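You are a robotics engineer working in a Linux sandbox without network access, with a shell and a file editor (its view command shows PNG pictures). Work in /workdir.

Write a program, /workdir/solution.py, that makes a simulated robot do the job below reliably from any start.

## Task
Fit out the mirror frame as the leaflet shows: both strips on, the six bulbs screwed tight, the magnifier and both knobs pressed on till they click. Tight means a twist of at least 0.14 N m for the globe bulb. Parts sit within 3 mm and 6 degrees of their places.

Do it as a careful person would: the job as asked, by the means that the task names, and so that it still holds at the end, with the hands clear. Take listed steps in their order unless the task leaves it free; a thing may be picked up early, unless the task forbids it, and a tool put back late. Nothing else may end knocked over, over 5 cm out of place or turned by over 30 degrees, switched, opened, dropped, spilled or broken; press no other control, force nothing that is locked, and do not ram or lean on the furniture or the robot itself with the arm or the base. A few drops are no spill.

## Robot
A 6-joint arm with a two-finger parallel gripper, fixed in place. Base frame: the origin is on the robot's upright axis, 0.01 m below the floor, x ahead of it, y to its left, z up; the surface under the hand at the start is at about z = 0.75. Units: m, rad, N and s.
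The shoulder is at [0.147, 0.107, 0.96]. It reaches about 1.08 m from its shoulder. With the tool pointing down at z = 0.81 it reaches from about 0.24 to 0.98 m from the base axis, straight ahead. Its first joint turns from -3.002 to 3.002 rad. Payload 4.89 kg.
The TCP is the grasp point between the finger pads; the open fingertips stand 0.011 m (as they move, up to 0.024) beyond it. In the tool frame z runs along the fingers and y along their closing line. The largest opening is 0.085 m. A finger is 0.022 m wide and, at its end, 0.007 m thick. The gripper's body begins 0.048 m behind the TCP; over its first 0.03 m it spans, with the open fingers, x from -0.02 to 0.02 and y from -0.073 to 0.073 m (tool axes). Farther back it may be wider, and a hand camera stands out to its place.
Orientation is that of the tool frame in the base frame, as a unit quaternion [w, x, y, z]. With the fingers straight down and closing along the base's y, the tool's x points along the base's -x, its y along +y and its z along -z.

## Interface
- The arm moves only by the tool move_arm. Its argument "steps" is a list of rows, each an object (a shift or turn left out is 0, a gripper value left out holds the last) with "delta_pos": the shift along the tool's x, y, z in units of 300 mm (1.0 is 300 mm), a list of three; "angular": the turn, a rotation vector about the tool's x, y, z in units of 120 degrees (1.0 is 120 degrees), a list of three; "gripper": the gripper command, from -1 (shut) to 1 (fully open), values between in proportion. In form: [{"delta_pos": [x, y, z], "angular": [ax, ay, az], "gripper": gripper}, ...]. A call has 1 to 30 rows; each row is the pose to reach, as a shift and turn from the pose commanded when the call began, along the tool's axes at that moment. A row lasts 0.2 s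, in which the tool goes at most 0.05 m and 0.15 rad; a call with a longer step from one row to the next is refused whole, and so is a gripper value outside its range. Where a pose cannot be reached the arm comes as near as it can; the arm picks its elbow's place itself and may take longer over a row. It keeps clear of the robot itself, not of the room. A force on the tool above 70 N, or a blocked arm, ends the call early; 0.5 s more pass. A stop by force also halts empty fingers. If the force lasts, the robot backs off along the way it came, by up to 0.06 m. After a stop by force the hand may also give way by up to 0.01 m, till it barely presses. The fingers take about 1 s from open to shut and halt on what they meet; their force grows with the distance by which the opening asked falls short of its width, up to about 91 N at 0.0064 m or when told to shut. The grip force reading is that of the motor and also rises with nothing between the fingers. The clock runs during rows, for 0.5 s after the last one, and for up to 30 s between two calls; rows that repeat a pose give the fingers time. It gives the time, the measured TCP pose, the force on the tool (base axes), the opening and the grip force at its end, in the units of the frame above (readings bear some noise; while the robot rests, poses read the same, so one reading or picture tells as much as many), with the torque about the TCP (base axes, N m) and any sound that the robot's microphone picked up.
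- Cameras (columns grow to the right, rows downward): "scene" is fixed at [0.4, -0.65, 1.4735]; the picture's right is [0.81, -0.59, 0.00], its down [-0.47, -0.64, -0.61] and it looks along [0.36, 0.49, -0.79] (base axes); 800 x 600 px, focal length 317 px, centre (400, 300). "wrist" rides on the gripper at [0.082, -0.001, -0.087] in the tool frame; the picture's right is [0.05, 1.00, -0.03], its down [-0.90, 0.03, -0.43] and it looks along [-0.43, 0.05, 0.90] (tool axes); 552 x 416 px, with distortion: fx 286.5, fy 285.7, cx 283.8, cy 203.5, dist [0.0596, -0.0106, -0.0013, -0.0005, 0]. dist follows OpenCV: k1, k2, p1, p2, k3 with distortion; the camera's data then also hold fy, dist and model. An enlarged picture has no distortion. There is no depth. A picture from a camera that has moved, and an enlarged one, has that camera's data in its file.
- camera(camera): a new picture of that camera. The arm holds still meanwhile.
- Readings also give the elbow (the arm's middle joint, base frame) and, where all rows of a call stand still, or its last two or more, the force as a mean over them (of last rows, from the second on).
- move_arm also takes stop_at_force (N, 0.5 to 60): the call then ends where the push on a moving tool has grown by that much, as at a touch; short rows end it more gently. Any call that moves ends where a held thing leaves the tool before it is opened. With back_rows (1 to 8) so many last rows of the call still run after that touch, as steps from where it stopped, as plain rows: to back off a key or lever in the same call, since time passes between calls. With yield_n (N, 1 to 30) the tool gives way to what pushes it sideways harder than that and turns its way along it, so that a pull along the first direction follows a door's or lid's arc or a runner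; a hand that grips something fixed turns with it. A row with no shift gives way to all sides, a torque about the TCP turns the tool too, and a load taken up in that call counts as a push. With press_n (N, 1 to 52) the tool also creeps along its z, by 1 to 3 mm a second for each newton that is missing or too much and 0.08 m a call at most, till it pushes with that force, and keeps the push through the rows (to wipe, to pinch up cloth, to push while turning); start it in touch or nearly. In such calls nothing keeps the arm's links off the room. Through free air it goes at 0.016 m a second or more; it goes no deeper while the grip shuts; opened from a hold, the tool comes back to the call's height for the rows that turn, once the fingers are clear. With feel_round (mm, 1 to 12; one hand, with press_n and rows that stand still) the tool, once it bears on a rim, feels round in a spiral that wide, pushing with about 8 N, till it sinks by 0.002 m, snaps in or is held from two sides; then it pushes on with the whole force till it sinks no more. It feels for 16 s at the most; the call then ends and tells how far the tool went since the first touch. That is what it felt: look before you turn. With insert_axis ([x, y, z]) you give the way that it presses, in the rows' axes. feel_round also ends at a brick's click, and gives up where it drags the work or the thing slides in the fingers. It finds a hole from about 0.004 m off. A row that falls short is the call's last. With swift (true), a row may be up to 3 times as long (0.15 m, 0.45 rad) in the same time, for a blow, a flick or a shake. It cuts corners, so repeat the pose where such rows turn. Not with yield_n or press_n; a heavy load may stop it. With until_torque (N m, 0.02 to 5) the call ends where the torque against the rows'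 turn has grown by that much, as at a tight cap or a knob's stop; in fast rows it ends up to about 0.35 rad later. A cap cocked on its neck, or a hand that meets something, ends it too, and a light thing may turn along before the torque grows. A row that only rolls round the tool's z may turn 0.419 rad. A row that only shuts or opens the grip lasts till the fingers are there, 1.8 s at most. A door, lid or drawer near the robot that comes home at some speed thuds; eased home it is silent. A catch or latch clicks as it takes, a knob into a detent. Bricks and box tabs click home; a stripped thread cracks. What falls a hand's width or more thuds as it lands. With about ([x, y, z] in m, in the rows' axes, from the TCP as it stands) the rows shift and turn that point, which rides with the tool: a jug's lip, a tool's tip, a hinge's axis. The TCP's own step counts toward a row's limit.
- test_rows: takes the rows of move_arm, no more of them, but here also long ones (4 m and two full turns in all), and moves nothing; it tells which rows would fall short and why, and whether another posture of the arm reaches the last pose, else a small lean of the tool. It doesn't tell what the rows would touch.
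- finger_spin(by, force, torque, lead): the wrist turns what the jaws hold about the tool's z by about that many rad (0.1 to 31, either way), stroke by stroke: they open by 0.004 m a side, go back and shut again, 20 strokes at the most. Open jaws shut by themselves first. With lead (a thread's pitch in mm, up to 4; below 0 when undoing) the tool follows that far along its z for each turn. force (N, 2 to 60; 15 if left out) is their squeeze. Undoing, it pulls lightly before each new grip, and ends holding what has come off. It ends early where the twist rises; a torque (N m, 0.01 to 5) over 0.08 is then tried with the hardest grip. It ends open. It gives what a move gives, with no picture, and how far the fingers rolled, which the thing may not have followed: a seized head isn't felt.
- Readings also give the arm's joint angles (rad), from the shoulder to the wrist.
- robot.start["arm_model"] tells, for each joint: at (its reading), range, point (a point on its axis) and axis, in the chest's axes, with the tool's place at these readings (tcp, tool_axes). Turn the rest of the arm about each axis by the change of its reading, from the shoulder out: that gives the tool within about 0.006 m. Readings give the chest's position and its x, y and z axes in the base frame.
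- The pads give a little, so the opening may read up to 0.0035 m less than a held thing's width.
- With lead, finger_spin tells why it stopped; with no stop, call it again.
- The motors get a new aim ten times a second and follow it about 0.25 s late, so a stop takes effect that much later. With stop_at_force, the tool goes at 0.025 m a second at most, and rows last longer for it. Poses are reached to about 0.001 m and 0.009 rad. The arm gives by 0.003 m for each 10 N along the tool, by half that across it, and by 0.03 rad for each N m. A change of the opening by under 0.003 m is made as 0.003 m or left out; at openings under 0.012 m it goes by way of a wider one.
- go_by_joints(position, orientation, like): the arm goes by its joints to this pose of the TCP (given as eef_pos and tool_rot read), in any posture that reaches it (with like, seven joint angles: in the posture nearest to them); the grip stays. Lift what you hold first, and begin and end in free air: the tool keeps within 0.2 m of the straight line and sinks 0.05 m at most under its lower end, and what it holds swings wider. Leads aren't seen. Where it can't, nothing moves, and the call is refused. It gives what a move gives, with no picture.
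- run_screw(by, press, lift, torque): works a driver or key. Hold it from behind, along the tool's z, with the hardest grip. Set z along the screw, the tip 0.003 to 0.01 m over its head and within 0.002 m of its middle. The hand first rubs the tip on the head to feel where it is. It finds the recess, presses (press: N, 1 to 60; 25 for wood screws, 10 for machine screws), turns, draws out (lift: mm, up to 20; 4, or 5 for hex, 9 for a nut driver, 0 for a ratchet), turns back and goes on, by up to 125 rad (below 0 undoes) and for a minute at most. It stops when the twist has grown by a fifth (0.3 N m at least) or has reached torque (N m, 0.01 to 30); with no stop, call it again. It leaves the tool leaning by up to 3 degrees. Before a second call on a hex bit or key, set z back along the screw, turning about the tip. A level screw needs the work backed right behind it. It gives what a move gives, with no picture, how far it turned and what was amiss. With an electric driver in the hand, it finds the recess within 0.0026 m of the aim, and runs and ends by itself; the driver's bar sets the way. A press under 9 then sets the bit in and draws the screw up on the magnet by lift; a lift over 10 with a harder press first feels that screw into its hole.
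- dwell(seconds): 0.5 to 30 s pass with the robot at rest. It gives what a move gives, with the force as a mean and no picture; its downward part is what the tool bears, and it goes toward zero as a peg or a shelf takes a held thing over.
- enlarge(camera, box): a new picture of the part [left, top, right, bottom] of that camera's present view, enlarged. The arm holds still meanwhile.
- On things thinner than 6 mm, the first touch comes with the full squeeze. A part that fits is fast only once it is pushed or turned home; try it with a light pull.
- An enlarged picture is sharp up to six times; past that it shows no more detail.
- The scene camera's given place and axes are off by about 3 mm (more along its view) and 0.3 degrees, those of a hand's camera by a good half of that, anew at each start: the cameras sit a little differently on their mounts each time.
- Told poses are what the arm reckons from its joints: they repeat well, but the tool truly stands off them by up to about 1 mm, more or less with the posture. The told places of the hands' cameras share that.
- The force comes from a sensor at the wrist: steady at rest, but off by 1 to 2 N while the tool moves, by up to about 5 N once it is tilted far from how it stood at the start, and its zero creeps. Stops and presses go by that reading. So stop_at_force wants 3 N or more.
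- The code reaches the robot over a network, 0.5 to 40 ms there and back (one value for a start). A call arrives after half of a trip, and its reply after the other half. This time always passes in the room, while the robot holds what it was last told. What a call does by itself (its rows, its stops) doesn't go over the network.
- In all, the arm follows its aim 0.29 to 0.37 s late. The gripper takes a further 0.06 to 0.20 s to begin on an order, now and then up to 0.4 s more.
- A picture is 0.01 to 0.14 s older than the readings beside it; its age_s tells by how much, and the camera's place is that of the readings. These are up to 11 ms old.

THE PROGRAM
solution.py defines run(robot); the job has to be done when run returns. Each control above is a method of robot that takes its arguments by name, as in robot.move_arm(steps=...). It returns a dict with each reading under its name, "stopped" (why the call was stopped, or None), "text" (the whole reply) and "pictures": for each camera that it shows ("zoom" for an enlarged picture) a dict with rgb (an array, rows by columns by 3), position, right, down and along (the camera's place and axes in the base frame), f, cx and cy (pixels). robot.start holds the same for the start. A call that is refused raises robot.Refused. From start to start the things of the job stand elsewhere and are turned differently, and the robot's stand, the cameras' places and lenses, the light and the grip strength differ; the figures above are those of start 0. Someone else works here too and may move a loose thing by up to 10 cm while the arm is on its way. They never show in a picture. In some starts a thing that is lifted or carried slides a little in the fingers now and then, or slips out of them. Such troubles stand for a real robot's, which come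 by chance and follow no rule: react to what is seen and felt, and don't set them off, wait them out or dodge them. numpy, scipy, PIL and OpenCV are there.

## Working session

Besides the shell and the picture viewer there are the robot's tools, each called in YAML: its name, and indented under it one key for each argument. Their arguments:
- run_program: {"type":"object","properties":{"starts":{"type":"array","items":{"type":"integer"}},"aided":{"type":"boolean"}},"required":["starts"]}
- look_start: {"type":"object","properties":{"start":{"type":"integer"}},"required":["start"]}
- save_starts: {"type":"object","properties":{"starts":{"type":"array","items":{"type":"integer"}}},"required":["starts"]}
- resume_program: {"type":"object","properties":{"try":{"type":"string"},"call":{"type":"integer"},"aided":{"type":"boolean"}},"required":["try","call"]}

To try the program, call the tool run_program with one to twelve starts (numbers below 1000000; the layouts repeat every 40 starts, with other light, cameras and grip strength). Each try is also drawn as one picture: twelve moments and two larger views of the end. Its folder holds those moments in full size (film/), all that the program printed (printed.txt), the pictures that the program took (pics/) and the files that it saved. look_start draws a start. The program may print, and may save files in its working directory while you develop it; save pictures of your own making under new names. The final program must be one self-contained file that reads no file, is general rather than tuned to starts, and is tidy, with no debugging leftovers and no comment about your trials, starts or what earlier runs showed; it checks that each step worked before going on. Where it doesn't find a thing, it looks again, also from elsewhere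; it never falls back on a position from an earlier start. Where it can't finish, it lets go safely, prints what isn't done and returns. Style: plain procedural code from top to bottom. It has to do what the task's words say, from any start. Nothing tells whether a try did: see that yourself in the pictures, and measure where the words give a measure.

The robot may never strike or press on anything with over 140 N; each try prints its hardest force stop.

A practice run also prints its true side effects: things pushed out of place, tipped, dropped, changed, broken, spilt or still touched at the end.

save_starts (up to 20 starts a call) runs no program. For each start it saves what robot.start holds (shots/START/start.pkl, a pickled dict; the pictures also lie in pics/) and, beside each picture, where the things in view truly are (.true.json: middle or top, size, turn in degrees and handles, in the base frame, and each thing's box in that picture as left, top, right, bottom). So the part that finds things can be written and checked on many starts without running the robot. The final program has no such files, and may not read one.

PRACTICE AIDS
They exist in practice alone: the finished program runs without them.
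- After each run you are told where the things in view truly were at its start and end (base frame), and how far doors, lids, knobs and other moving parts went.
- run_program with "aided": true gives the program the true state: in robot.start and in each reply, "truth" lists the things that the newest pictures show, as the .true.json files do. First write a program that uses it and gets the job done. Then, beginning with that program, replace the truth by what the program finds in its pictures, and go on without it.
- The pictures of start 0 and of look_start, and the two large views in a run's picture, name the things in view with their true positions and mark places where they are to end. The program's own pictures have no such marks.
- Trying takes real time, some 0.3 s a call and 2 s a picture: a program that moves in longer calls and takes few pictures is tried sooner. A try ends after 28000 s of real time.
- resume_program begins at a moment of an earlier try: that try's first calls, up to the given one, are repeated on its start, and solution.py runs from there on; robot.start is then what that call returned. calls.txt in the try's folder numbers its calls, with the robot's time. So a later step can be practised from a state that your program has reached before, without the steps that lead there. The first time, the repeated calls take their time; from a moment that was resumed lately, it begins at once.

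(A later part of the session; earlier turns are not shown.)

```bash
cd /workdir && cat src/c_arm.py src/d_room.py src/e_look.py
```

```text
# ---------------------------------------------------------------- the arm

SHOULDER = np.array([0.06, 0.0, 0.96])  # on the axis of the first joint
FOLDED = 0.23  # with the end of the forearm nearer than this, the arm may meet itself
OPEN = 0.085
TURN_UNIT = np.radians(120)


def fingertip(width):
    """How far the fingertips stand beyond the TCP at an opening."""
    return 0.011 + 0.057 * (np.sqrt(1 - (width / 0.114 - 0.103) ** 2) - 0.767)


def wrist_for(places, alongs):
    """For tool places and z axes: the wrist's middle, the normal of the arm's plane, the way to the forearm."""
    wrist = places - 0.242 * alongs
    x, y = (wrist - SHOULDER)[..., 0], (wrist - SHOULDER)[..., 1]
    heading = np.arctan2(y, x) - np.arcsin(0.134 / np.maximum(np.hypot(x, y), 0.14))
    side = np.stack([-np.sin(heading), np.cos(heading), 0 * heading], -1)
    return wrist, side, unit(np.cross(side, alongs))


def roll_for(places, axes):
    """The angle of the last joint."""
    back = wrist_for(places, axes[..., 2])[2]
    return np.arctan2(-(back * axes[..., 1]).sum(-1), (back * axes[..., 0]).sum(-1))


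def axes_for(places, alongs, rolls):
    """The tool's axes at given angles of the last joint."""
    back = wrist_for(places, alongs)[2]
    return np.stack([back, np.cross(alongs, back), alongs], -1) @ turn_z(rolls)


def stretch(places, alongs):
    """How far out the end of the forearm is, how far it could be at that height, and the way outward."""
    wrist, side, back = wrist_for(places, alongs)
    joint = wrist + 0.1 * back - SHOULDER
    most = np.sqrt(np.maximum(0.812 ** 2 - joint[..., 2] ** 2, 0.1))
    return (joint * np.cross(side, UP)).sum(-1), most, unit((wrist - SHOULDER) * [1, 1, 0])


def within_reach(places, alongs, least=FOLDED):
    """The nearest places at the same heights at which the arm is neither stretched nor folded up."""
    for _ in range(3):
        out, most, outward = stretch(places, alongs)
        places = places + (np.clip(out, least, most) - out)[..., None] * outward
    return places


def path(*poses):
    """Places and axes, a row apart, through the poses; the last joint never passes its stop."""
    places, axes = map(np.array, zip(*poses))
    least = min(FOLDED, stretch(places, axes[..., 2])[0].min() - 0.002)
    corners = np.column_stack([places, axes[..., 2], roll_for(places, axes)])
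    fine = np.vstack([np.linspace(a, b, 400) for a, b in zip(corners, corners[1:])])
    places = within_reach(fine[:, :3], unit(fine[:, 3:6]), least)
    axes = axes_for(places, unit(fine[:, 3:6]), fine[:, 6])
    turns = np.linalg.norm(turn_of(axes[1:] @ axes[:-1].transpose(0, 2, 1)), axis=1)
    rows = np.cumsum(np.maximum(distance(places[1:], places[:-1]) / 0.04, turns / 0.12) + 1e-9)
    picks = np.searchsorted(rows, np.linspace(0, rows[-1], int(rows[-1]) + 2)[1:]) + 1
    return places[picks], axes[picks]


def read(hand, reply):
    """Take over the readings of a reply; gives why the call was stopped, if it was."""
    w, x, y, z = reply["tool_rot"]
    hand.update(c=np.array(reply["eef_pos"], float), R=Rotation.from_quat([x, y, z, w]).as_matrix(),
                width=reply["gripper_width"], roll=reply["joint angles"][-1], twist=reply["ft_torque"][2])
    hand["heard"] += str(reply.get("heard") or "")
    return reply.get("stopped")


def send(hand, places, axes, **options):
    """One call of move_arm through poses of the base frame."""
    rows = [{"delta_pos": ((place - hand["c"]) @ hand["R"] / 0.3).tolist(),
             "angular": (turn_of(hand["R"].T @ pose) / TURN_UNIT).tolist()} for place, pose in zip(places, axes)]
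    return read(hand, hand["robot"].move_arm(steps=rows, **options))


def follow(hand, places, axes):
    """Go along a path, in calls that turn by less than half a turn, and come to rest at its end."""
    rows = np.minimum(np.arange(len(places) + 2), len(places) - 1)
    for call in np.array_split(rows, len(rows) // 20 + 1):
        stopped = send(hand, places[call], axes[call])
        if stopped:
            raise Trouble(f"the arm was stopped: {stopped}")


def move(hand, place, axes, within=0.003):
    """Go straight to a pose and make up for what the arm falls short by."""
    for _ in range(3):
        places, poses = path((hand["c"], hand["R"]), (place, axes))
        if distance(hand["c"], places[-1]) < within and np.linalg.norm(turn_of(hand["R"].T @ poses[-1])) < 12 * within:
            return
        follow(hand, places, poses)
    if distance(hand["c"], places[-1]) > 0.004 or np.linalg.norm(turn_of(hand["R"].T @ poses[-1])) > 0.04:
        raise Trouble("the arm did not reach its pose")


def touch(hand, place, force, step):
    """Go straight to a place in short steps, but only till the tool meets something."""
    while True:
        count = int(distance(hand["c"], place) / step) + 1
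        places = np.linspace(hand["c"], place, count + 1)[1:31]
        if send(hand, places, [hand["R"]] * len(places), stop_at_force=force) or count <= 30:
            return


def grip(hand, width):
    read(hand, hand["robot"].move_arm(steps=[{"gripper": float(np.clip(2 * width / OPEN - 1, -1, 1))}]))


def roll(hand, angle, **options):
    """Roll the tool about its z."""
    angles = np.linspace(0, angle, int(abs(angle) / 0.4) + 2)[1:]
    return read(hand, hand["robot"].move_arm(steps=[{"angular": [0.0, 0.0, float(a / TURN_UNIT)]} for a in angles], **options))


# ---------------------------------------------------------------- keeping clear

# Things as obstacles are columns: the middle of the top, two half sizes, level and all-round rounding.
COLUMNS = {
    "frame": [(0, 0, 0, 0.15, 0.125, 0, 0)] + [(x, y, 0.012, 0, 0, 0.012, 0) for x, y, _ in SOCKETS]
    + [(*pin, 0, 0, 0.003, 0) for pin in PINS],
    "board": [(0, 0, 0, 0.105, 0.13, 0, 0), (0.072, 0, 0.019, 0.017, 0.12, 0, 0)],
    "leaflet": [(0, 0.145, 0, 0.21, 0.145, 0, 0.004)],
    "strip": [(0, 0, 0, 0.112, 0.021, 0, 0)],
    "magnifier": [(0, 0, HALF_HEIGHT, 0, 0, 0.026, 0)],
    "knob": [(0, 0, 0.005, 0, 0, 0.007, 0.007)],
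    "bulb": [(0, 0, 0, 0, 0, 0, GLOBE), (0, 0, -0.025, 0, 0, 0, 0.014), (0, 0, -0.045, 0, 0, 0, 0.008)],
}
# Things in the hand are balls: the middle and the radius.
BALLS = {
    "strip": [(x, y, -0.005, 0.005) for x in np.linspace(-0.107, 0.107, 13) for y in (-0.016, 0.016)],
    "magnifier": [(*point[:3], 0.008) for point in circle_edge(0, 0.018, 8)],
    "knob": [(*point[:3], 0.008) for point in circle_edge(0, 0.005, 4)],
    "bulb": [(0, 0, 0, GLOBE), (0, 0, -0.025, 0.013), (0, 0, -0.045, 0.0068)],
}
CLUTTER_HEIGHT = 0.19
MAP_HALF, MAP_STEP = (0.6, 0.9), 0.005
NO_WAY = 1000.0  # the cost of a pose that cannot be taken


def gap(things, points):
    """The distance of each point from the nearest of the things."""
    least = np.full(points.shape[:-1], np.inf)
    for thing in things:
        axes = thing["R"] if thing["kind"] in FLAT_EDGES or tilt_of(thing) < 0.5 else np.eye(3)
        for *top, half_x, half_y, level, around in COLUMNS[thing["kind"]]:
            x, y, z = np.moveaxis((points - spot(thing, top)) @ axes / thing["s"], -1, 0)
            out = np.hypot(np.maximum(abs(x) - half_x, 0), np.maximum(abs(y) - half_y, 0)) - level
            least = np.minimum(least, thing["s"] * (np.hypot(np.maximum(out, 0), np.maximum(z, 0)) - around))
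    return least


def clutter_gap(world, points):
    """The distance of each point from whatever else stands on the table."""
    corner, spaces = world["clutter"]
    cells = np.clip((points[..., :2] - corner) / MAP_STEP + 0.5, 0, np.array(spaces.shape[::-1]) - 1).astype(int)
    return np.hypot(spaces[cells[..., 1], cells[..., 0]], np.maximum(points[..., 2] - world["table"] - CLUTTER_HEIGHT, 0))


def map_clutter(world, views):
    grid = level_grid(world["frame"]["c"], MAP_HALF, world["table"], MAP_STEP)
    free = gap([world["frame"]] + world["things"], grid) < 0.1
    free |= grid[..., 0] < world["frame"]["c"][0] - 0.2
    world["clutter"] = grid[0, 0, :2], MAP_STEP * cv2.distanceTransform(free.astype(np.uint8), cv2.DIST_L2, 5)


def balls_of(thing):
    balls = np.array(BALLS[thing["kind"]])
    return np.column_stack([spot(thing, balls[:, :3]), thing["s"] * balls[:, 3]])


def hand_balls(*widths):
    """Balls, in the tool's axes, that outline the hand and its camera with the fingers at those openings."""
    balls = [(0, 0, z, 0.04) for z in (-0.11, -0.145, -0.18)]
    balls += [(-0.036, 0, -0.1, 0.024), (0.05, 0, -0.11, 0.02), (0.083, 0, -0.098, 0.026)]
    for side in (-1, 1):
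        balls += [(0, side * 0.016, -0.075, 0.03), (0, side * 0.05, -0.07, 0.023)]
        for width in widths:
            finger = [(x, out, back, 0.001) for x in (-0.01, 0, 0.01) for out, back in
                      ((0.001, 0.001), (0.0065, 0.001), (0.0135, 0.006), (0.0135, 0.017), (0.0135, 0.028))]
            balls += [(x, side * (width / 2 + out), fingertip(width) - back, radius)
                      for x, out, back, radius in finger + [(0, 0.02, 0.05, 0.014)]]
    return np.array(balls)


def crowding(world, places, axes, balls, room=0.005):
    """A cost for each pose of the tool that grows as the hand or the wrist comes near anything."""
    wrist, side, back = wrist_for(places, axes[..., 2])
    joints = np.stack([wrist] + [wrist + 0.1 * back - across * side for across in (0.0, 0.07, 0.14)], 1)
    points = np.concatenate([places[:, None] + balls[:, :3] @ axes.transpose(0, 2, 1), joints], 1)
    radii = np.append(balls[:, 3], [0.062] * 4)
    known = np.minimum(gap([world["frame"]] + world["things"], points), points[..., 2] - world["table"])
    near, unsure = (np.clip(1 - (space - radii) / (room + 0.4 * radii), 0, 2) for space in (known, clutter_gap(world, points)))
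    return (near ** 3 + unsure ** 3) @ np.where(radii > 0.01, 4.0, 1.0) + NO_WAY * (near > 1).any(1)


def strain(places, axes):
    """A cost for each pose of the tool that grows with its lean and toward the arm's limits."""
    alongs, rolls = axes[..., 2], abs(roll_for(places, axes))
    out, most, _ = stretch(places, alongs)
    sideways = abs((wrist_for(places, alongs)[1] * alongs).sum(-1))
    lean = np.arccos(np.clip(-alongs[:, 2], -1, 1))
    limits = np.array([(FOLDED - out) / 0.085, (out - most + 0.03) / 0.027, (sideways - 0.65) / 0.2,
                       (rolls - 2.6) / 0.35, (lean - 0.8) / 0.4]).clip(0)
    return 2 * lean ** 2 + 4 * (limits ** 2).sum(0) + NO_WAY * (limits > 1).any(0)


def travel(hand, world, place, axes):
    """Go up, across and down to a pose, no higher than it takes to stay clear."""
    balls = np.vstack([hand_balls(hand["width"])] + ([balls_of(hand["held"])] if hand["held"] else []))
    ways = [path((hand["c"], hand["R"]), (np.append(hand["c"][:2], height), hand["R"]),
                 (np.append(place[:2], height), axes), (place, axes))
            for height in max(hand["c"][2], place[2]) + np.arange(0, 0.28, 0.03)]
    costs = [crowding(world, *way, balls, 0.025).sum() + 0.3 * level for level, way in enumerate(ways)]
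    follow(hand, *ways[np.argmin(costs)])
    move(hand, place, axes)


# ---------------------------------------------------------------- looking

SIGHT = unit(np.array([-0.17, 0.0, 1.0]))  # the middle of what the fingers leave free, in the tool's axes
TILES = [(0, 0, 1, 1), (0, 0, 0.53, 0.53), (0.47, 0, 1, 0.53), (0.24, 0.25, 0.76, 0.77)]
# Places of the TCP, from the middle of a survey, and the tool's forward lean at each.
FRAME_SURVEY = [(-0.1, 0.14, 0), (-0.1, -0.14, 0), (0.08, -0.14, 0), (0.08, 0.14, 0)]
LEFT_SURVEY = [(-0.02, 0.1, 0.7), (-0.03, 0.17, 0), (0.07, 0.33, 0), (-0.03, 0.5, 0), (-0.19, 0.45, 0), (-0.19, 0.2, 0)]
KIT_SURVEY = LEFT_SURVEY + [(x, -y, lean) for x, y, lean in LEFT_SURVEY[::-1]]
# For each view of a point: the tool's lean forward and to the left, the last joint's angle, the distance.
CLOSE_VIEWS = [(0.15, 0.38, 0.0, 0.33), (0.15, -0.38, 0.0, 0.33), (-0.3, 0.0, 0.0, 0.33)]
CALIBRATION_VIEWS = [(0.0, 0.0, -2.5, 0.33), (0.0, -0.45, -1.5, 0.3), (0.0, 0.0, -1.5, 0.2), (0.5, 0.0, 0.0, 0.3),
                     (0.0, 0.0, 0.0, 0.2), (0.0, 0.45, 1.5, 0.3), (0.0, 0.0, 1.5, 0.2), (0.0, 0.0, 2.5, 0.25)]


def make_hand(robot):
    hand = {"robot": robot, "s": 1.0, "held": None, "heard": "", "camera error": np.zeros(6)}
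    read(hand, robot.start)
    picture = robot.start["pictures"]["wrist"]
    hand["camera"] = dict(view_in(hand, make_view(picture, 0.3)), size=np.array(picture["rgb"].shape[1::-1]))
    return hand


def view_in(base, view):
    """A view with its place and axes in those of a thing or of the hand."""
    return dict(view, eye=(view["eye"] - base["c"]) @ base["R"], axes=base["R"].T @ view["axes"])


def photograph(hand, box, span):
    """A view of a part of the hand camera's picture, given in shares of its size, less the fingers."""
    box = np.round(np.multiply(box, np.tile(hand["camera"]["size"], 2))).astype(int).tolist()
    view = make_view(hand["robot"].enlarge(camera="wrist", box=box)["pictures"]["zoom"], span)
    shift, swing = hand["camera error"].reshape(2, 3)
    view.update(eye=view["eye"] + view["axes"] @ shift, axes=view["axes"] @ turn(swing))
    half, tip = hand["width"] / 2, fingertip(hand["width"])
    finger = [(-0.0005, -0.0015), (0.01, -0.0015), (0.017, 0.003), (0.036, 0.045), (0.036, 0.08), (-0.0005, 0.08)]
    for side in (-1, 1):
        hide(view, spot(hand, [(x, side * (half + out), tip - back) for out, back in finger for x in (-0.0125, 0.0125)]))
    return view


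def close_up(hand, point, radius):
    """A view of a point's surroundings from where the hand is."""
    camera = hand["camera"]
    pixel, depth = project(camera, (point - hand["c"]) @ hand["R"])
    half = np.clip(radius * camera["f"] / depth / camera["size"][1], 1 / 12, 1 / 2)
    middle = np.clip(pixel / camera["size"], half, 1 - half)
    return photograph(hand, [*(middle - half), *(middle + half)], depth)


def views_around(hand, world, point, radius, stances, swing=0.0):
    """Close-ups of a point from several sides, turned round it by swing."""
    views, heading = [], np.arctan2(point[1], point[0]) + swing
    for forward, left, angle, span in stances:
        along = turn_z(heading) @ unit(np.array([forward, left, -1.0]))
        axes = axes_for(within_reach(point - 0.25 * along, along), along, angle)
        places = point - axes @ hand["camera"]["eye"] - np.outer(np.arange(span, 0.6, 0.03), axes @ SIGHT)
        places = within_reach(places, along)
        costs = crowding(world, places, np.array([axes] * len(places)), hand_balls(hand["width"]), 0.025)
        travel(hand, world, places[np.argmin(costs + 0.1 * np.arange(len(places)))], axes)
        views.append(close_up(hand, point, radius))
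    return views


def survey(hand, middle, stations):
    """Wide views from high above a middle, well over everything on the table."""
    views = []
    move(hand, np.append(hand["c"][:2], middle[2] + 0.34), hand["R"])
    for x, y, lean in stations:
        axes = turn([0, -lean, 0]) @ DOWN
        move(hand, within_reach(middle + [x, y, 0.34], axes[:, 2]), axes)
        views += [photograph(hand, tile, 0.45) for tile in (TILES[:1] if lean else TILES)]
    return views


def seek_frame(hand, middle):
    """The frame and the views of it; looks farther round each time that it isn't seen."""
    views = []
    for x, y in [(0, 0), (0.1, 0.05), (-0.05, -0.25), (-0.05, 0.25)]:
        views += survey(hand, middle + [x, y, 0], FRAME_SURVEY)
        frame = find_frame(views, middle + [x, y, 0], (0.33, 0.36))
        if frame:
            return frame, views
    raise Trouble("the mirror frame was not found")


def calibrate(hand, world):
    """Find the frame, and fit its pose and size together with the error in the hand camera's told pose."""
    frame, views = seek_frame(hand, np.array([0.62, 0.15, 0.77]))
    world.update(frame=frame, table=frame["c"][2] - FRAME_THICKNESS)

    def model(numbers, view):
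        points, tangents, seen = edges_of(dict(shifted(frame, numbers), s=frame["s"] + numbers[6]), view)
        in_camera = ((points - view["eye"]) @ view["axes"] - numbers[7:10]) @ turn(numbers[10:])
        return view["eye"] + in_camera @ view["axes"].T, tangents, seen

    views = views + views_around(hand, world, frame["c"], 0.17, CALIBRATION_VIEWS)
    slack = [0.01, 0.01, 0.01, 1e-5, 1e-5, 0.05, 0.03] + [0.002, 0.002, 0.004] + [0.003] * 3
    numbers, share = fit(model, slack, views, (0.006, 0.005, 0.004, 0.003, 0.002, 0.002, 0.001, 0.001))
    if share < 0.5:
        raise Trouble("the hand camera could not be checked against the frame")
    hand["camera error"] += numbers[7:]
    world["frame"] = frame = dict(shifted(frame, numbers), s=frame["s"] + numbers[6])
    world["table"] = frame["c"][2] - FRAME_THICKNESS * frame["s"]


def refit_frame(hand, world, views, slack, reaches):
    """The frame, fitted to those of its edges that nothing covers."""
    frame, open_views = world["frame"], []
    solid = [thing for thing in world["things"] if thing["kind"] in WIDTH]
    for view in views:
        if hand["held"]:
            balls = balls_of(carried(hand, hand["held"]))
            hide(view, np.vstack([ball[:3] + (ball[3] + 0.005) * circle_edge(0, 1.0)[:, :3] @ view["axes"].T for ball in balls]))
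        points = edges_of(frame, view)[0]
        rays = points + np.arange(0.002, 0.1, 0.005)[:, None, None] * unit(view["eye"] - points)
        open_views.append(dict(view, uncovered=gap(solid, rays).min(0) > 0.0005))

    def model(numbers, view):
        points, tangents, seen = edges_of(shifted(frame, numbers), view)
        return points, tangents, seen & view["uncovered"]

    numbers, share = fit(model, slack, open_views, reaches)
    return dict(shifted(frame, numbers), share=share)


def shift_frame(world, frame):
    """Note a new pose of the frame; what is fitted to it goes along."""
    for thing in world["things"]:
        if "fitted" in thing:
            thing.update(carried(frame, relative(world["frame"], thing)))
    world["frame"] = frame


def inspect(hand, world, point, radius):
    """Look at a region from three sides and bring all that is known of it up to date."""
    grip(hand, OPEN)
    views = views_around(hand, world, point, radius + 0.02, CLOSE_VIEWS, 1.1 * world["setbacks"])
    if gap([world["frame"]], point - UP) < 0.001:
        frame = refit_frame(hand, world, views, [0.003, 0.003, 0.0003, 1e-5, 1e-5, 0.02], (0.004, 0.003, 0.002, 0.001, 0.001))
        if frame["share"] < 0.4:
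            frame = seek_frame(hand, frame["c"])[0]
            shift_frame(world, dict(world["frame"], c=np.append(frame["c"][:2], world["frame"]["c"][2]), R=frame["R"]))
            raise Trouble("the frame was not where it had been")
        shift_frame(world, frame)
    find_things(world, WIDTH, views, point, (radius, radius))


def take_stock(hand, world):
    """Survey the table for the parts, the boards, the leaflet and the clutter."""
    grip(hand, OPEN)
    middle = world["frame"]["c"]
    views = survey(hand, middle + turn_z(2.0 * world["setbacks"]) @ [0.0, 0.04, 0.0] * bool(world["setbacks"]), KIT_SURVEY)
    for kinds in (WIDTH, ["board"]):
        find_things(world, kinds, views, middle - [0.03, 0, 0], (0.34, 0.62))
    if not things_of(world, "leaflet"):
        world["things"].append(find_leaflet(views, world))
    map_clutter(world, views)
```

```bash
cd /workdir && cat src/f_carry.py src/g_job.py
```

```text
# ---------------------------------------------------------------- taking and setting down

# Ways to hold each kind: how far the fingertips pass its origin, the tool's slant against its axis
# (above zero with the camera on the lower side), and the shift along its x. The fingers close along its y.
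HOLDS = {"strip": ((0.008, 0.006), (0.0,), (0.0, -0.02, 0.02, -0.04, 0.04, -0.06, 0.06)),
         "magnifier": ((0.002, -0.001), (0.0, -0.35, 0.35), (0.0,)),
         "knob": ((0.005, 0.0015), np.arange(-2.4, 2.5, 0.2), (0.0,)),
         "bulb": ((0.015, 0.010), np.arange(0.2, 2.3, 0.1), (0.0,))}
WEB = 0.054  # the width of a strip between two of its holes
SQUEEZE = 0.005  # how much narrower than a part the fingers are asked to be
# Heights over its fitted place at which a part enters its seat, is surely in, and at the lowest rests unfastened.
ENTERS = {"strip": 0.012, "magnifier": 0.0055, "knob": 0.012, "bulb": 0.0175}
CAUGHT = {"strip": 0.005, "magnifier": 0.0032, "knob": 0.006, "bulb": 0.0138}
RESTS = {"strip": 0.0, "magnifier": 0.0012, "knob": 0.0012, "bulb": 0.0065}
LET_GO = 0.011  # how much wider than a part the fingers open at its seat


def width_of(thing):
    return thing["s"] * thing.get("width", WIDTH[thing["kind"]])


def spins_of(kind):
    """The turns about its z that leave a part looking the same."""
    return turn_z(np.arange(0, 6.2, np.pi if kind == "strip" else np.pi / 12))


def tool_pose(held, places, axes):
    """Where the tool has to be for the held thing to have those poses."""
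    return places - axes @ held["R"].T @ held["c"], axes @ held["R"].T


def hold_costs(world, held, places, axes, slack):
    """What it costs to hold a thing in each of those poses, with the ways there and back."""
    places, axes = tool_pose(held, places, axes)
    backs = [places - back * axes[..., 2] for back in (0.0, 0.025, 0.05)]
    costs = np.max([strain(at, axes) for at in (places, backs[-1], places + 0.04 * UP)], axis=0)
    costs += world["setbacks"] * world["random"].uniform(0, 1, len(costs))
    balls = hand_balls(width_of(held), width_of(held) + slack)
    for at, weight in zip(backs, (1.0, 0.3, 0.3)):
        able = costs < NO_WAY
        if able.any():
            more = crowding(world, at[able], axes[able], balls)
            costs[able] += np.where(more < NO_WAY, weight * more, more)
    return costs


def holds_of(thing):
    """The ways to hold a thing, as its poses in the tool's axes, each with a cost."""
    depths, slants, shifts = HOLDS[thing["kind"]]
    for depth, slant, shift in itertools.product(depths, slants, shifts):
        axes = turn([0, -slant, 0]) @ DOWN
        place = (fingertip(width_of(thing)) - depth * thing["s"]) * UP - shift * axes[0]
        yield dict(thing, c=place, R=axes.T), 4 * (depth < depths[0]) + 60 * abs(shift)
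    if thing["kind"] == "strip":  # where its sides are blocked, a corner of each finger goes into a hole
        for side, shift in itertools.product((-1, 1), (-0.039, 0.039)):
            axes = turn_z(np.pi / 2) @ turn([0, -side * 0.7, 0]) @ DOWN
            corner = np.array([side * 0.011, 0.0, fingertip(thing["s"] * WEB)])
            yield dict(thing, c=corner - [shift * thing["s"], 0.0, -0.0045] @ axes, R=axes.T, width=WEB), 20.0


def plan_grasp(world, thing, goals):
    """The cheapest way to take a thing so that it can be set down in one of the goals' poses."""
    others = dict(world, things=[other for other in world["things"] if other is not thing])
    spin = 0.0 if thing["kind"] == "strip" else np.arctan2(thing["R"][2, 1], thing["R"][2, 0])
    poses, best = thing["R"] @ turn_z(spin) @ spins_of(thing["kind"]), {"cost": NO_WAY}
    for held, cost in holds_of(thing):
        ending = None
        for slack, dislike in ((0.02, 0.0), (0.008, 2.0)):
            costs = hold_costs(others, held, thing["c"], poses, slack) + dislike + cost
            if costs.min() < best["cost"]:
                ending = ending or (hold_costs(others, held, *goals[:2], LET_GO) + goals[2]).min(initial=NO_WAY)
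                if costs.min() + ending < best["cost"]:
                    best = {"cost": costs.min() + ending, "thing": thing, "held": held, "slack": slack,
                            "axes": poses[costs.argmin()]}
    return best


def seat_goals(world, seat):
    """The poses in which a part rests in a seat, with no cost of their own."""
    kind, place = seat
    axes = world["frame"]["R"] @ turn_z(np.pi / 2) @ spins_of(kind)
    return spot(world["frame"], [place + RESTS[kind] * UP] * len(axes)), axes, np.zeros(len(axes))


def spare_goals(world, thing):
    """Poses in which a part can be laid aside on a board, at a cost that is least where it is easy to take."""
    kind, goals = thing["kind"], []
    rests = {"strip": [(0.0, 0.0105)], "magnifier": [(0.0, HALF_HEIGHT)], "bulb": [(1.24, GLOBE)],
             "knob": [(0.0, HALF_HEIGHT), (np.pi / 2, 0.013), (-np.pi / 2, 0.013)]}[kind]
    others = [world["frame"]] + [other for other in world["things"] if other is not thing]
    for base, (tilt, height) in itertools.product(things_of(world, "board") + [world["frame"]], rests):
        x, y, heading = world["random"].uniform([-0.07, -0.09, 0], [0.03, 0.09, 2 * np.pi], (300, 3)).T
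        places = spot(base, np.stack([x, y, 0 * x + height + 0.001], 1))
        axes = turn_z(heading) @ turn([0, tilt, 0])
        balls = thing["s"] * np.array(BALLS[kind])
        room = [(gap(others, places[:, None] + balls[:, :3] @ axes.transpose(0, 2, 1) + shift + 0.002 * UP) - balls[:, 3]).min(1)
                for shift in np.vstack([0 * UP] + [circle_edge(0, radius, 6)[:, :3] for radius in (0.015, 0.035)])]
        costs = NO_WAY * (room[0] < 0) + 2.0 * np.less(room, 0).sum(0) + 4 * abs(tilt) + 20 * (base["kind"] == "frame")
        costs += 5 * (kind == "bulb") * (1 + (axes[..., 2] * unit(places * [1, 1, 0])).sum(1))
        goals += [(places[i], axes[i], costs[i]) for i in np.argsort(costs)[:12]]
    return tuple(map(np.array, zip(*goals)))


def holds_on(hand):
    """Whether something keeps the fingers from the opening that they were asked for."""
    return bool(hand["held"]) and abs(hand["width"] - width_of(hand["held"])) < 0.0035


def pick(hand, world, plan):
    """Take a thing as planned, after a last look at it from just in front of the fingers."""
    thing, held = plan["thing"], plan["held"]
    place, axes = tool_pose(held, thing["c"], plan["axes"])
    travel(hand, world, place - 0.05 * axes[:, 2] + 0.02 * UP, axes)
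    seen = refine(thing, [close_up(hand, thing["c"], 0.07)], [0.001, 0.001, 0.0005, 0.02, 0.02, 0.02])
    if seen["share"] < 0.4 or distance(seen["c"], thing["c"]) > 0.004:
        raise Trouble(f"the {thing['kind']} is not where it was")
    place = place + seen["c"] - thing["c"]
    grip(hand, width_of(held) + plan["slack"])
    move(hand, place - 0.045 * axes[:, 2], axes, 0.001)
    touch(hand, place, 5, 0.004)
    if distance(hand["c"], place) > 0.0025:
        move(hand, place - 0.05 * axes[:, 2], axes)
        raise Trouble(f"the fingers met something on their way to the {thing['kind']}")
    grip(hand, width_of(held) - SQUEEZE)
    hand["held"] = dict(held, c=held["c"] + (place - hand["c"]) @ axes * [1, 0, 1])
    if not holds_on(hand):
        let_go(hand, world, plan["slack"])
        raise Trouble(f"the fingers missed the {thing['kind']}")
    forget(world, thing)
    follow(hand, hand["c"] + np.outer([0.003, 0.008, 0.015, 0.025, 0.04], UP), np.array([axes] * 5))


def let_go(hand, world, slack):
    """Open the fingers and draw them back along the tool."""
    width, hand["held"] = max(hand["width"], width_of(hand["held"])), None
    grip(hand, width + slack)
    follow(hand, hand["c"] - np.outer([0.0, 0.01, 0.03, 0.05], hand["R"][:, 2]), np.array([hand["R"]] * 4))


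def check_held(hand):
    """See how the held thing sits in the fingers now."""
    held, random = hand["held"], np.random.default_rng(0)
    expected, kind = carried(hand, held), held["kind"]
    middle, radius = {"strip": (0, 0.09), "magnifier": (0, 0.042), "knob": (0, 0.028), "bulb": (-0.015, 0.052)}[kind]
    views = [view_in(expected, close_up(hand, spot(expected, middle * UP), radius))]
    views[0]["clear"][3:-3, 3:-3] = GRAIN  # the fingers hide nothing of what is between them
    # A bulb is seen broadside, which hardly shows a swing toward the camera.
    swing = np.array([0.06, 0.003, 1e-5] if kind == "bulb" else [0.02, 0.06, 0.02 if kind == "strip" else 1e-5])
    slid = best_pose(kind, random.normal(size=(3000, 3)) * [0.005, 0.0003, 0.005],
                     turn(random.normal(size=(3000, 3)) * swing * [1, 3, 1]), held["s"], views, [0.002, 0.0002, 0.002], swing)
    same, slid = (refine(start, views, [0.001, 0.0005, 0.001, *(swing / 2)], (0.0015, 0.001, 0.0006, 0.0006))
                  for start in (dict(held, c=0 * UP, R=np.eye(3)), slid))
    found = slid if slid["share"] > same["share"] + 0.05 else same
    if found["share"] < 0.3 or not holds_on(hand):
        raise Trouble(f"the {kind} was not seen in the fingers")
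    hand["held"] = carried(held, found)


def best_goal(hand, world, goals):
    costs = hold_costs(world, hand["held"], *goals[:2], LET_GO) + goals[2]
    return {"c": goals[0][costs.argmin()], "R": goals[1][costs.argmin()]}


def lay_aside(hand, world):
    """Set the held thing down on a free spot."""
    goal = best_goal(hand, world, spare_goals(world, hand["held"]))
    place, axes = tool_pose(hand["held"], goal["c"], goal["R"])
    travel(hand, world, place + 0.035 * UP, axes)
    touch(hand, place - 0.005 * UP, 3, 0.002)
    world["things"].append(dict(carried(hand, hand["held"]), width=WIDTH[hand["held"]["kind"]]))
    let_go(hand, world, LET_GO)


def insert(hand, world, seat):
    """Carry the held part over its seat, line the two up in a picture, lower it in and let go."""
    kind, scale = seat[0], world["frame"]["s"]
    rise = scale * (ENTERS[kind] - RESTS[kind]) * UP
    goal = best_goal(hand, world, seat_goals(world, seat))
    in_frame = relative(world["frame"], goal)
    travel(hand, world, *tool_pose(hand["held"], goal["c"] + rise + 0.025 * UP, goal["R"]))
    hand["heard"] = ""
    for nudge in 0.0015 * np.array([[0, 0, 0], [0, 0, 0], [1, 0, 0], [-1, 0, 0], [0, 1, 0], [0, -1, 0], [2, 0, 0], [-2, 0, 0]]):
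        check_held(hand)
        frame = refit_frame(hand, world, [close_up(hand, goal["c"], 0.2)], [0.001, 0.001, 0.0003, 1e-5, 1e-5, 0.003],
                            (0.003, 0.002, 0.001, 0.001))
        if frame["share"] < 0.3:
            raise Trouble("the frame is not where it was")
        goal = carried(frame, in_frame)
        place, axes = tool_pose(hand["held"], goal["c"] + goal["R"] @ nudge, goal["R"])
        move(hand, place + rise + 0.004 * UP, axes, 0.0004)
        touch(hand, place - 0.001 * UP, 7 if kind == "bulb" else 12, 0.001)
        if hand["c"][2] < place[2] + scale * (CAUGHT[kind] - RESTS[kind]):
            world["things"].append(dict(hand["held"], **goal))
            return let_go(hand, world, LET_GO)
        move(hand, place + rise + 0.015 * UP, axes)
    raise Trouble(f"the {kind} did not go into its seat")


# ---------------------------------------------------------------- the job

# The seats in the leaflet's order: the kind of part and the place of its origin in the frame.
SEATS = ([("strip", np.array([x, 0.0, 0.0105])) for x in (-0.12, 0.12)]
         + [("magnifier", np.append(RECESS[:2], 0.003))]
         + [("knob", np.append(pin[:2], 0.0087)) for pin in PINS]
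         + [("bulb", np.append(socket[:2], 0.047)) for socket in SOCKETS])
SEATED, TIGHT = 0.3, 0.18  # N m: the twist of a bulb on its seat, and the 0.14 asked with a margin for noise
LEAD = 0.00046  # how far a bulb sinks for each rad
LAST_TURN = 6.0  # rad: within this of where it should be home, a bulb is turned in steps


def loose(world, kind):
    return [thing for thing in things_of(world, kind) if "fitted" not in thing]


def missing(world):
    return sum(COUNT[kind] - len(things_of(world, kind)) for kind in WIDTH)


def sitting_in(world, seat):
    """The part that sits in a seat, if there is one."""
    kind, place = seat
    for thing in loose(world, kind):
        there = relative(world["frame"], thing)
        miss = there["c"] - thing["s"] * place
        highest = {"strip": 0.0025, "magnifier": 0.004, "knob": 0.009, "bulb": 0.016}[kind]
        square = tilt_of(thing) < 0.15 and (kind != "strip" or np.hypot(*there["R"][::2, 0]) < 0.025)
        if np.hypot(*miss[:2]) < (0.005 if kind == "bulb" else 0.0025) and miss[2] < highest and square:
            return thing
    return None


def lying_on(world, thing):
    """The other loose parts that are in the way of lifting a thing."""
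    balls = balls_of(thing)
    return [other for kind in WIDTH for other in loose(world, kind) if other is not thing and other["c"][2] > thing["c"][2]
            and (gap([other], balls[:, :3] + 0.01 * UP) < balls[:, 3] - 0.003).any()]


def fetch(hand, world, seat):
    """Take up a part for a seat; what lies on it, or the part itself if it lies badly, is laid aside first."""
    kind, goals = seat[0], seat_goals(world, seat)
    for _ in range(4):
        if not loose(world, kind) or missing(world) > world["unseen"]:
            take_stock(hand, world)
            world["unseen"] = missing(world)
        if not loose(world, kind):
            raise Trouble(f"no {kind} was found")
        where = min(loose(world, kind), key=lambda t: plan_grasp(world, t, goals)["cost"] + 100 * len(lying_on(world, t)))["c"]
        for radius in (0.13 if kind == "strip" else 0.09, 0.18):
            inspect(hand, world, where, radius)
            if missing(world) <= world["unseen"]:
                break
        near = sorted((t for t in loose(world, kind) if distance(t["c"], where) < radius), key=lambda t: distance(t["c"], where))
        if not near:
            continue
        in_the_way = lying_on(world, near[0])
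        plan = plan_grasp(world, near[0], goals)
        if plan["cost"] < NO_WAY and not in_the_way:
            return pick(hand, world, plan)
        around = [t for k in WIDTH for t in loose(world, k) if t is not near[0] and gap(near[:1], t["c"]) < 0.07]
        plans = (plan_grasp(world, thing, spare_goals(world, thing)) for thing in in_the_way + near[:1] + around)
        plan = next((plan for plan in plans if plan["cost"] < NO_WAY), None)
        if not plan:
            break
        pick(hand, world, plan)
        lay_aside(hand, world)
    raise Trouble(f"no {kind} could be taken")


def upright_costs(world, place, rolls, width):
    """The cost of having the tool straight down at a place, for angles of the last joint."""
    places = np.tile(place, (len(rolls), 1))
    return crowding(world, places, axes_for(places, 0 * places - UP, rolls), hand_balls(width))


def press_home(hand, world, thing, centre):
    """Press a part down with the shut fingertips till it clicks."""
    def clicked():
        return "snap" in hand["heard"] or "click" in hand["heard"]

    place = np.append(centre[:2], thing["c"][2] + thing["s"] * HALF_HEIGHT + fingertip(0.0))
    rolls = np.linspace(-2.5, 2.5, 21)
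    axes = axes_for(place, -UP, rolls[np.argmin(upright_costs(world, place + 0.012 * UP, rolls, 0.0) + 0.1 * abs(rolls))])
    grip(hand, 0.0)
    travel(hand, world, place + 0.03 * UP, axes)
    move(hand, place + 0.006 * UP, axes, 0.001)
    touch(hand, place - 0.012 * UP, 4, 0.002)
    for force in (25, 40, 52, 52):
        if not clicked():
            send(hand, [hand["c"]] * 3, [hand["R"]] * 3, press_n=force)
    if not clicked():
        send(hand, hand["c"] - np.outer([0.001, 0.002, 0.003, 0.003], UP), [hand["R"]] * 4)
    move(hand, place + 0.06 * UP, axes)
    if not clicked():
        raise Trouble(f"the {thing['kind']} did not click")


def stroke_range(world, place, width):
    """The longest range of the last joint in which the hand can turn freely at a place."""
    rolls = np.linspace(-3.0, 2.8, 30)
    others = dict(world, things=[thing for thing in world["things"] if thing["kind"] != "bulb"])
    costs = upright_costs(others, place, rolls, width)
    for limit in (0.5, 2.0, 4.0, np.inf):
        free = max(np.split(rolls, np.flatnonzero(costs > costs.min() + limit)), key=len)
        if len(free) > 7:
            return free[1], free[-1]


def is_tight(twists):
    """Whether a bulb has met its seat, or has long been tight while the pads slip on it."""
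    return twists[-1] >= SEATED or (twists[-1] >= TIGHT and np.sum(np.greater(twists, TIGHT)) > 24)


def stroke(hand, progress, last):
    """Turn the gripped bulb on: fast while it runs free, then in steps that shrink as the twist grows."""
    twists = progress["twists"]
    for _ in range(150):
        before, free = hand["roll"], progress["left"] - LAST_TURN
        if is_tight(twists) or before > last - 0.2:
            return
        if progress["easy"] and free > 0.2:
            progress["easy"] = not roll(hand, min(last - before, free), press_n=3, until_torque=0.1)
        else:
            rise = max(twists[-2:]) - min(np.median(twists[:9]), 0.035)
            angle = 0.14 if rise < 0.025 else 0.05 if rise < 0.045 else 0.012
            send(hand, [hand["c"] - LEAD * angle * UP], [hand["R"] @ turn_z(angle)])
        twists.append(abs(hand["twist"] - np.mean(progress["zeros"])))
        progress["left"] -= hand["roll"] - before


def screw_in(hand, world, bulb, centre):
    """Turn a bulb in, stroke by stroke, till it is home and takes the twist asked."""
    width, place = width_of(bulb), np.append(centre[:2], bulb["c"][2] + 0.006)
    first, last = stroke_range(world, place - 0.01 * UP, width + LET_GO)
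    axes = axes_for(place, -UP, first)
    grip(hand, width + LET_GO)
    travel(hand, world, place + 0.06 * UP, axes)
    # Till its twist has been felt, a bulb is taken to be nearly tight.
    progress = {"left": (bulb["c"][2] - centre[2]) / bulb["s"] / LEAD, "easy": True, "twists": [0.1],
                "zeros": [hand["twist"]]}
    move(hand, place + 0.04 * UP, axes, 0.001)
    touch(hand, place, 5, 0.004)
    if distance(hand["c"], place) > 0.003:
        raise Trouble("the fingers met something on their way to the bulb")
    for _ in range(int((progress["left"] + LAST_TURN) / (last - first - 0.2)) + 1):
        roll(hand, first - hand["roll"])
        move(hand, np.append(place[:2], hand["c"][2]), axes, 0.0005)
        progress["zeros"].append(hand["twist"])
        grip(hand, width - SQUEEZE)
        stroke(hand, progress, last)
        grip(hand, width + LET_GO)
        if is_tight(progress["twists"]):
            break
    move(hand, place + 0.06 * UP, hand["R"])
    if not is_tight(progress["twists"]) or progress["left"] > 1.25 * LAST_TURN:
        raise Trouble("the bulb did not screw home")


def recover(hand, world):
    """Get the hand empty and clear after a setback, and look for what has slipped out of it."""
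    lost = hand["held"] and not holds_on(hand)
    if lost:
        hand["held"] = None
    where = np.append(hand["c"][:2], world["frame"]["c"][2])
    if not hand["held"] and hand["width"] > 0.012:
        grip(hand, hand["width"] + 0.008)
    move(hand, np.append(hand["c"][:2], max(hand["c"][2], where[2] + 0.1)), hand["R"])
    if hand["held"]:
        lay_aside(hand, world)
    if lost:
        inspect(hand, world, where, 0.16)


def fit_part(hand, world, seat):
    """Fill one seat, going on after each setback from what is then seen. Tells whether it worked."""
    kind, place = seat
    for world["setbacks"] in range(8):
        try:
            if world["setbacks"]:
                recover(hand, world)
                inspect(hand, world, spot(world["frame"], place), 0.13)
            if not sitting_in(world, seat):
                fetch(hand, world, seat)
                insert(hand, world, seat)
                inspect(hand, world, spot(world["frame"], place), 0.13 if kind == "strip" else 0.1)
            thing, centre = sitting_in(world, seat), spot(world["frame"], place)
            if not thing:
                raise Trouble(f"the {kind} does not sit in its seat")
            if kind == "bulb":
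                screw_in(hand, world, thing, centre)
            elif kind != "strip":
                press_home(hand, world, thing, centre)
            thing.update(c=centre, fitted=True)
            return True
        except (Trouble, hand["robot"].Refused) as trouble:
            print(f"Setback: {trouble}.")
    return False


def run(robot):
    hand, undone = make_hand(robot), list(SEATS)
    world = {"things": [], "unseen": 0, "setbacks": 0, "clutter": (np.zeros(2), np.ones((1, 1))),
             "random": np.random.default_rng(0)}
    try:
        calibrate(hand, world)
        while undone and fit_part(hand, world, undone[0]):
            undone.pop(0)
        recover(hand, world)
        move(hand, np.append(hand["c"][:2], world["table"] + 0.3), hand["R"])
    except (Trouble, robot.Refused) as trouble:
        print(f"Stopped: {trouble}.")
    print("Not fitted: " + ", ".join(kind for kind, _ in undone) + "." if undone else "The mirror is fitted out.")
```

```bash
cd /workdir && cat dev/log.py dev/off.py dev/res.py dev/drop.py dev/sub.py dev/ev.sh dev/lg.sh; cat dev/x2.py; ls dev runs; df -h /workdir | tail -1
```

```text
# ======== dev logging
import pickle,time,traceback
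np.set_printoptions(precision=1,suppress=True,linewidth=170)
PICS=[]; TRUTH=[]; EV=[]; G={"n":0,"t0":time.time()}
_mv=make_view
def make_view(p,span):
    v=_mv(p,span); v["rgb"]=p["rgb"]; v["span"]=span; return v
_ph=photograph
def photograph(hand,box,span):
    v=_ph(hand,box,span); PICS.append({k:v[k] for k in("rgb","span","eye","axes","f","centre")}|{"clear":v["clear"]>0,"truth":G.get("truth"),"hand":{k:hand[k] for k in("c","R","s","width","held")},"call":G["n"]}); return v
class Spy:
    def __init__(s,r): s.r=r; s.start=r.start; s.Refused=r.Refused
    def __getattr__(s,n):
        def f(**k):
            if time.time()-G["t0"]>4500: raise RuntimeError("dev time limit")
            o=getattr(s.r,n)(**k); G["n"]+=1; G["truth"]=o.get("truth")
            if "eef_pos" in o: G["r"]=o
            if o.get("heard"): L("  heard",o["heard"])
            if not G.get("picked"):
              for t in o.get("truth") or []:
                if not any(q["name"]==t["name"] and distance(q["centre"],t["centre"])<.01 for q in TRUTH): TRUTH.append(t)
            return o
        return f
LOG=open("log.txt","w")
def L(*a): _print(f"[{G['n']} p{len(PICS)} {time.time()-G['t0']:.0f}s]",*a,file=LOG,flush=True)
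_print=print
def print(*a): _print(G["n"],*a); L("!!",*a)
def state(hand,world): return ({k:v for k,v in hand.items() if k not in("robot","camera")},dict(world,things=[dict(t) for t in world["things"]]))
def wrap(name,after,before=None):
    f=globals()[name]
    def g(*a,**k):
        b=before(*a,**k) if before else None
        if name in("inspect","take_stock","pick","insert","check_held","refit_frame","calibrate","fit_part"):
            if name!="check_held": G["world"]=a[1]
            EV.append((name,len(PICS),G["n"],*state(a[0],G["world"]),a[2:] if name in("inspect","pick","insert","fit_part") else None))
        r=f(*a,**k); after(r,b,*a,**k); return r
    globals()[name]=g
def th(t): return f"{t['kind'][:2]}({t['c'][0]:.3f},{t['c'][1]:.3f},{t['c'][2]:.4f} t{np.degrees(tilt_of(t)):.0f} {t.get('share',0):.2f})"
wrap("calibrate",lambda r,b,h,w:L("calib",h["camera error"]*1000,f"s {w['frame']['s']:.4f}",th(w["frame"])))
wrap("take_stock",lambda r,b,h,w:L("stock missing",missing(w),*map(th,w["things"])))
wrap("inspect",lambda r,b,h,w,p,rad:L("inspect missing",missing(w),"frame d",(w["frame"]["c"]-b["c"])*1000,f"{turn_of(w['frame']['R']@b['R'].T)[2]*1000:.1f} {w['frame']['share']:.2f}",*[th(t)+str((t["c"]-p)*1000) for t in w["things"] if distance(t["c"],p)<.02]),lambda h,w,p,r:w["frame"])
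def _bp(h,w,p):
    G["picked"]=1; a=p["axes"]@p["held"]["R"].T
    L("pick",th(p["thing"]),f"cost {p['cost']:.1f} slack {p['slack']} lean {np.degrees(np.arccos(-a[2,2])):.0f} slant {np.degrees(np.arctan2(-p['held']['R'][0,2],-p['held']['R'][2,2])):.0f}",p["held"]["c"]*1000)
wrap("pick",lambda r,b,h,w,p:L(f"  picked w {(h['width']-width_of(p['held']))*1000:.1f} F {G['r']['gripper_force']}"),_bp)
wrap("check_held",lambda r,b,h:L("  held d",(h["held"]["c"]-b["c"])*1000,np.degrees(turn_of(b["R"].T@h["held"]["R"])),f"{h['held']['share']:.2f}"),lambda h:h["held"])
wrap("refit_frame",lambda r,b,h,w,*a:h["held"] and L("  frame d",(r["c"]-w["frame"]["c"])*1000,f"{turn_of(r['R']@w['frame']['R'].T)[2]*1000:.1f} {r['share']:.2f}"))
wrap("touch",lambda r,b,h,p,*a:L("  touch left",(h["c"]-p)*1000,"F",G["r"]["ft_force"],"STOP" if G["r"]["stopped"] else ""))
wrap("stroke",lambda r,b,h,p,l:L(f"  stroke left {p['left']:.2f} z {h['c'][2]:.4f} grip {G['r']['gripper_force']} F",G["r"]["ft_force"],*[f"{t*100:.0f}" for t in p["twists"][b:]]),lambda h,p,l:len(p["twists"]))
wrap("insert",lambda r,b,h,*a:L(f"  inserted lean {np.degrees(np.arccos(-h['R'][2,2])):.0f}"))
wrap("lay_aside",lambda r,b,h,w:print("laid aside",th(w["things"][-1])))
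wrap("fit_part",lambda r,b,h,w,s:L("== fitted",s[0],r))
_run=run
def run(robot):
    try: _run(Spy(robot))
    except Exception: print(traceback.format_exc()[-330:])
    for p in PICS: p["clear"]=np.packbits(p["clear"])
    pickle.dump(dict(pics=PICS,truth=TRUTH,ev=EV),open("data.pkl","wb")); _print(f"real {time.time()-G['t0']:.0f}s")
# offline helpers: exec(open('dev/off.py').read())
import sys,time,pickle,glob; sys.path[:0]=['/workdir/dev']
exec(''.join(open(f).read() for f in sorted(glob.glob('/workdir/src/*.py'))))
from mont import mont
cv2.setNumThreads(1); np.set_printoptions(precision=3,suppress=True,linewidth=170)
NAME={'strip':'socket strip','magnifier':'magnifier','knob':'dimmer knob','bulb':'globe bulb','board':'bulb board','frame':'mirror frame','leaflet':'mirror leaflet'}
def loadrun(r): return pickle.load(open(sorted(glob.glob(f'/workdir/runs/{r}/data.pkl'))[-1],'rb'))
def V(p):
    v=make_view(dict(rgb=p['rgb'],position=p['eye'],f=p['f'],right=p['axes'][:,0],down=p['axes'][:,1],along=p['axes'][:,2],cx=p['centre'][0]+.5,cy=p['centre'][1]+.5),p['span'])
    v['clear']=(p['clear'] if p['clear'].ndim==2 else np.unpackbits(p['clear'])[:v['clear'].size].reshape(v['clear'].shape)).astype(np.int16)*GRAIN; v['rgb']=p['rgb']; return v
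def centre(t): return spot(t,{'strip':[0,0,-.00525],'bulb':[0,0,-.015],'board':[0,0,.0065],'frame':[0,0,-.0065],'leaflet':[0,.161,-.031]}.get(t['kind'],[0,0,0]))
def err(t,T):
    c=[q for q in T if q['name']==NAME[t['kind']]]
    if not c: return np.ones(3)*9,None
    q=min(c,key=lambda q:distance(q['centre'],centre(t))); return centre(t)-q['centre'],q
def draw(v,things,at=None,r=.04,size=320,gain=None):
    im=v['rgb']; k=1; o=np.zeros(2)
    if at is not None:
        u,d=project(v,np.array([at])); k=size/2/(r*v['f']/d[0]); o=size/2-k*u[0]
        im=cv2.warpAffine(im,np.array([[k,0,o[0]],[0,k,o[1]]]),(size,size),flags=cv2.INTER_CUBIC)
    im=np.clip(im*(gain or 130/max(im.mean(),20)),0,255).astype(np.uint8)
    for t in things:
        P,_,s=edges_of(t,v); U=project(v,P)[0]; s=s&(sample(v,'clear',U)>.5)
        for u in U[s]*k+o: cv2.circle(im,(int(u[0]*16),int(u[1]*16)),14,(0,255,0),-1,cv2.LINE_AA,4)
    return im


# ======== dev: resume from a logged event
def run(robot):
    robot=Spy(robot); d=pickle.load(open(f"/workdir/runs/{RES[0]}/data.pkl","rb")); e=[e for e in d["ev"] if e[2]==RES[1]][-1]
    st=pickle.load(open(f"/workdir/shots/{RES[0].split('start')[1]}/start.pkl","rb")); del d
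    class S: start=st
    hand=make_hand(S); hand.update(e[3],robot=robot); world=e[4]
    try: BODY(hand,world)
    except Exception: print(traceback.format_exc()[-500:])
    for p in PICS: p["clear"]=np.packbits(p["clear"])
    pickle.dump(dict(pics=PICS,truth=TRUTH,ev=EV),open("data.pkl","wb"))


# ======== dev: let each part go somewhere on its way, and skip the screwing
RND=np.random.default_rng(); DROPS={"strip":3,"magnifier":2,"knob":3,"bulb":3}
_follow=follow; _insert=insert
def insert(hand,world,seat):
    G["drop"]=DROPS[seat[0]]>0 and world["setbacks"]<(2 if seat[0]!="bulb" else 1); return _insert(hand,world,seat)
def follow(hand,places,axes):
    if G.get("drop") and hand["held"]:
        G["drop"]=0; DROPS[hand["held"]["kind"]]-=1; w=width_of(hand["held"])
        k=int(RND.integers(0,len(places)))
        if k>15: send(hand,places[:k-8],axes[:k-8]); places,axes,k=places[k-8:],axes[k-8:],8
        rows=[{"delta_pos":((p-hand["c"])@hand["R"]/0.3).tolist(),"angular":(turn_of(hand["R"].T@a)/TURN_UNIT).tolist()} for p,a in zip(places[:k+2],axes[:k+2])]
        rows[max(k-1,0)]["gripper"]=min(2*(w+.02)/OPEN-1,1)
        read(hand,hand["robot"].move_arm(steps=rows)); grip(hand,w+.02); L("DROP",hand["held"]["kind"],hand["c"]*1000)
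        _follow(hand,hand["c"]+np.outer([.02,.04],UP),np.array([hand["R"]]*2)); grip(hand,w-SQUEEZE)
        raise Trouble("x")
    _follow(hand,places,axes)
def screw_in(*a): pass
def print(*a):
    L("!!",*a)
    if "fitted" in a[0] or "Error" in a[0]: _print(*a)
def sub(f,a,b):
    import glob
    f=f if '/' in f else glob.glob(f'/workdir/src/{f}_*.py')[0]
    s=open(f).read(); assert s.count(a)==1,(f,a,s.count(a)); open(f,'w').write(s.replace(a,b))
def swap(f,start,end,new):
    import glob
    f=f if '/' in f else glob.glob(f'/workdir/src/{f}_*.py')[0]
    s=open(f).read(); a=s.index(start); b=s.index(end,a) if end else len(s); open(f,'w').write(s[:a]+new+s[b:])
# compact event list of a run folder
grep -E "!!|DROP|== fitted|stock" /workdir/runs/$1/log.txt | grep -v "Setback: x" | sed -E 's/^\[([0-9]+) [^]]*\] +/\1:/; s/stock missing ([0-9]+).*/STOCK\1/; s/DROP (..).*/DROP-\1/; s/!! Setback: //; s/== fitted (..).* (.).*/=\1\2/; s/!! laid aside (..).*/aside-\1/; s/the //g' | cut -c1-60 | tr '\n' ' '; echo
# log lines of a run between two call numbers
awk -v a=$2 -v b=$3 '{n=substr($1,2)+0; if(n>=a&&n<=b) print}' /workdir/runs/$1/log.txt | sed -E 's/^\[([0-9]+ p[0-9]+) [^]]*\] +/\1 /; s/inspect missing/insp/; s/frame d \[0. 0. 0.\] 0.0 ....//' | cut -c1-${4:-150}


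# ======== dev: resume from a logged event
def run(robot):
    robot=Spy(robot); d=pickle.load(open(f"/workdir/runs/{RES[0]}/data.pkl","rb")); e=[e for e in d["ev"] if e[2]==RES[1]][-1]
    st=pickle.load(open(f"/workdir/shots/{RES[0].split('start')[1]}/start.pkl","rb")); del d
    class S: start=st
    hand=make_hand(S); hand.update(e[3],robot=robot); world=e[4]
    try: BODY(hand,world)
    except Exception: print(traceback.format_exc()[-500:])
    for p in PICS: p["clear"]=np.packbits(p["clear"])
    pickle.dump(dict(pics=PICS,truth=TRUTH,ev=EV),open("data.pkl","wb"))
RES=("016_start9",157)
def snap(hand):
    r=hand["robot"].enlarge(camera="wrist",box=[0,0,552,416]); G["k"]=G.get("k",0)+1
    cv2.imwrite(f"w{G['k']}.png",r["pictures"]["zoom"]["rgb"][...,::-1])
    L([(q["centre"],q["tilt"]) for q in r["truth"] if "strip" in q["name"]])
wrap("pick",lambda r,b,h,*a:snap(h))
def BODY(hand,world):
    print(fit_part(hand,world,SEATS[1]))
dev:
base.py
build.sh
cand0.pkl
cand1.pkl
cand10.pkl
cand11.pkl
cand12.pkl
cand13.pkl
cand14.pkl
cand15.pkl
cand16.pkl
cand17.pkl
cand18.pkl
cand19.pkl
cand2.pkl
cand3.pkl
cand4.pkl
cand5.pkl
cand7.pkl
cand8.pkl
cand9.pkl
data.py
drop.py
e1.py
e2.py
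e3.py
e4.py
e5.py
e6.py
e7.py
e8.py
e9.py
ev.sh
g1.py
g2.py
g3.py
h1.py
held.pkl
lg.sh
log.py
m1.py
mk.sh
mont.py
off.py
res.py
src_v1
sub.py
t1.py
t2.py
t3.py
t4.py
vis.py
worlds.pkl
x0.pkl
x1.py
x2.py

runs:
002_start0
003_start0
004_start0
004_start1
004_start10
004_start11
004_start12
004_start2
004_start3
004_start4
004_start5
004_start7
004_start8
004_start9
005_start13
005_start14
005_start15
005_start16
005_start17
005_start18
005_start19
006_start0
007_start0
008_start0
009_start0
010_start0
011_start0
012_start13
013_start0
013_start13
014_start0
014_start13
014_start15
014_start7
015_start13
016_start1
016_start10
016_start2
016_start3
016_start4
016_start5
016_start8
016_start9
017_start9
018_start9
019_start1
019_start11
019_start12
019_start14
019_start2
019_start8
/dev/vda        252G  6.8G   75G   9% /
```

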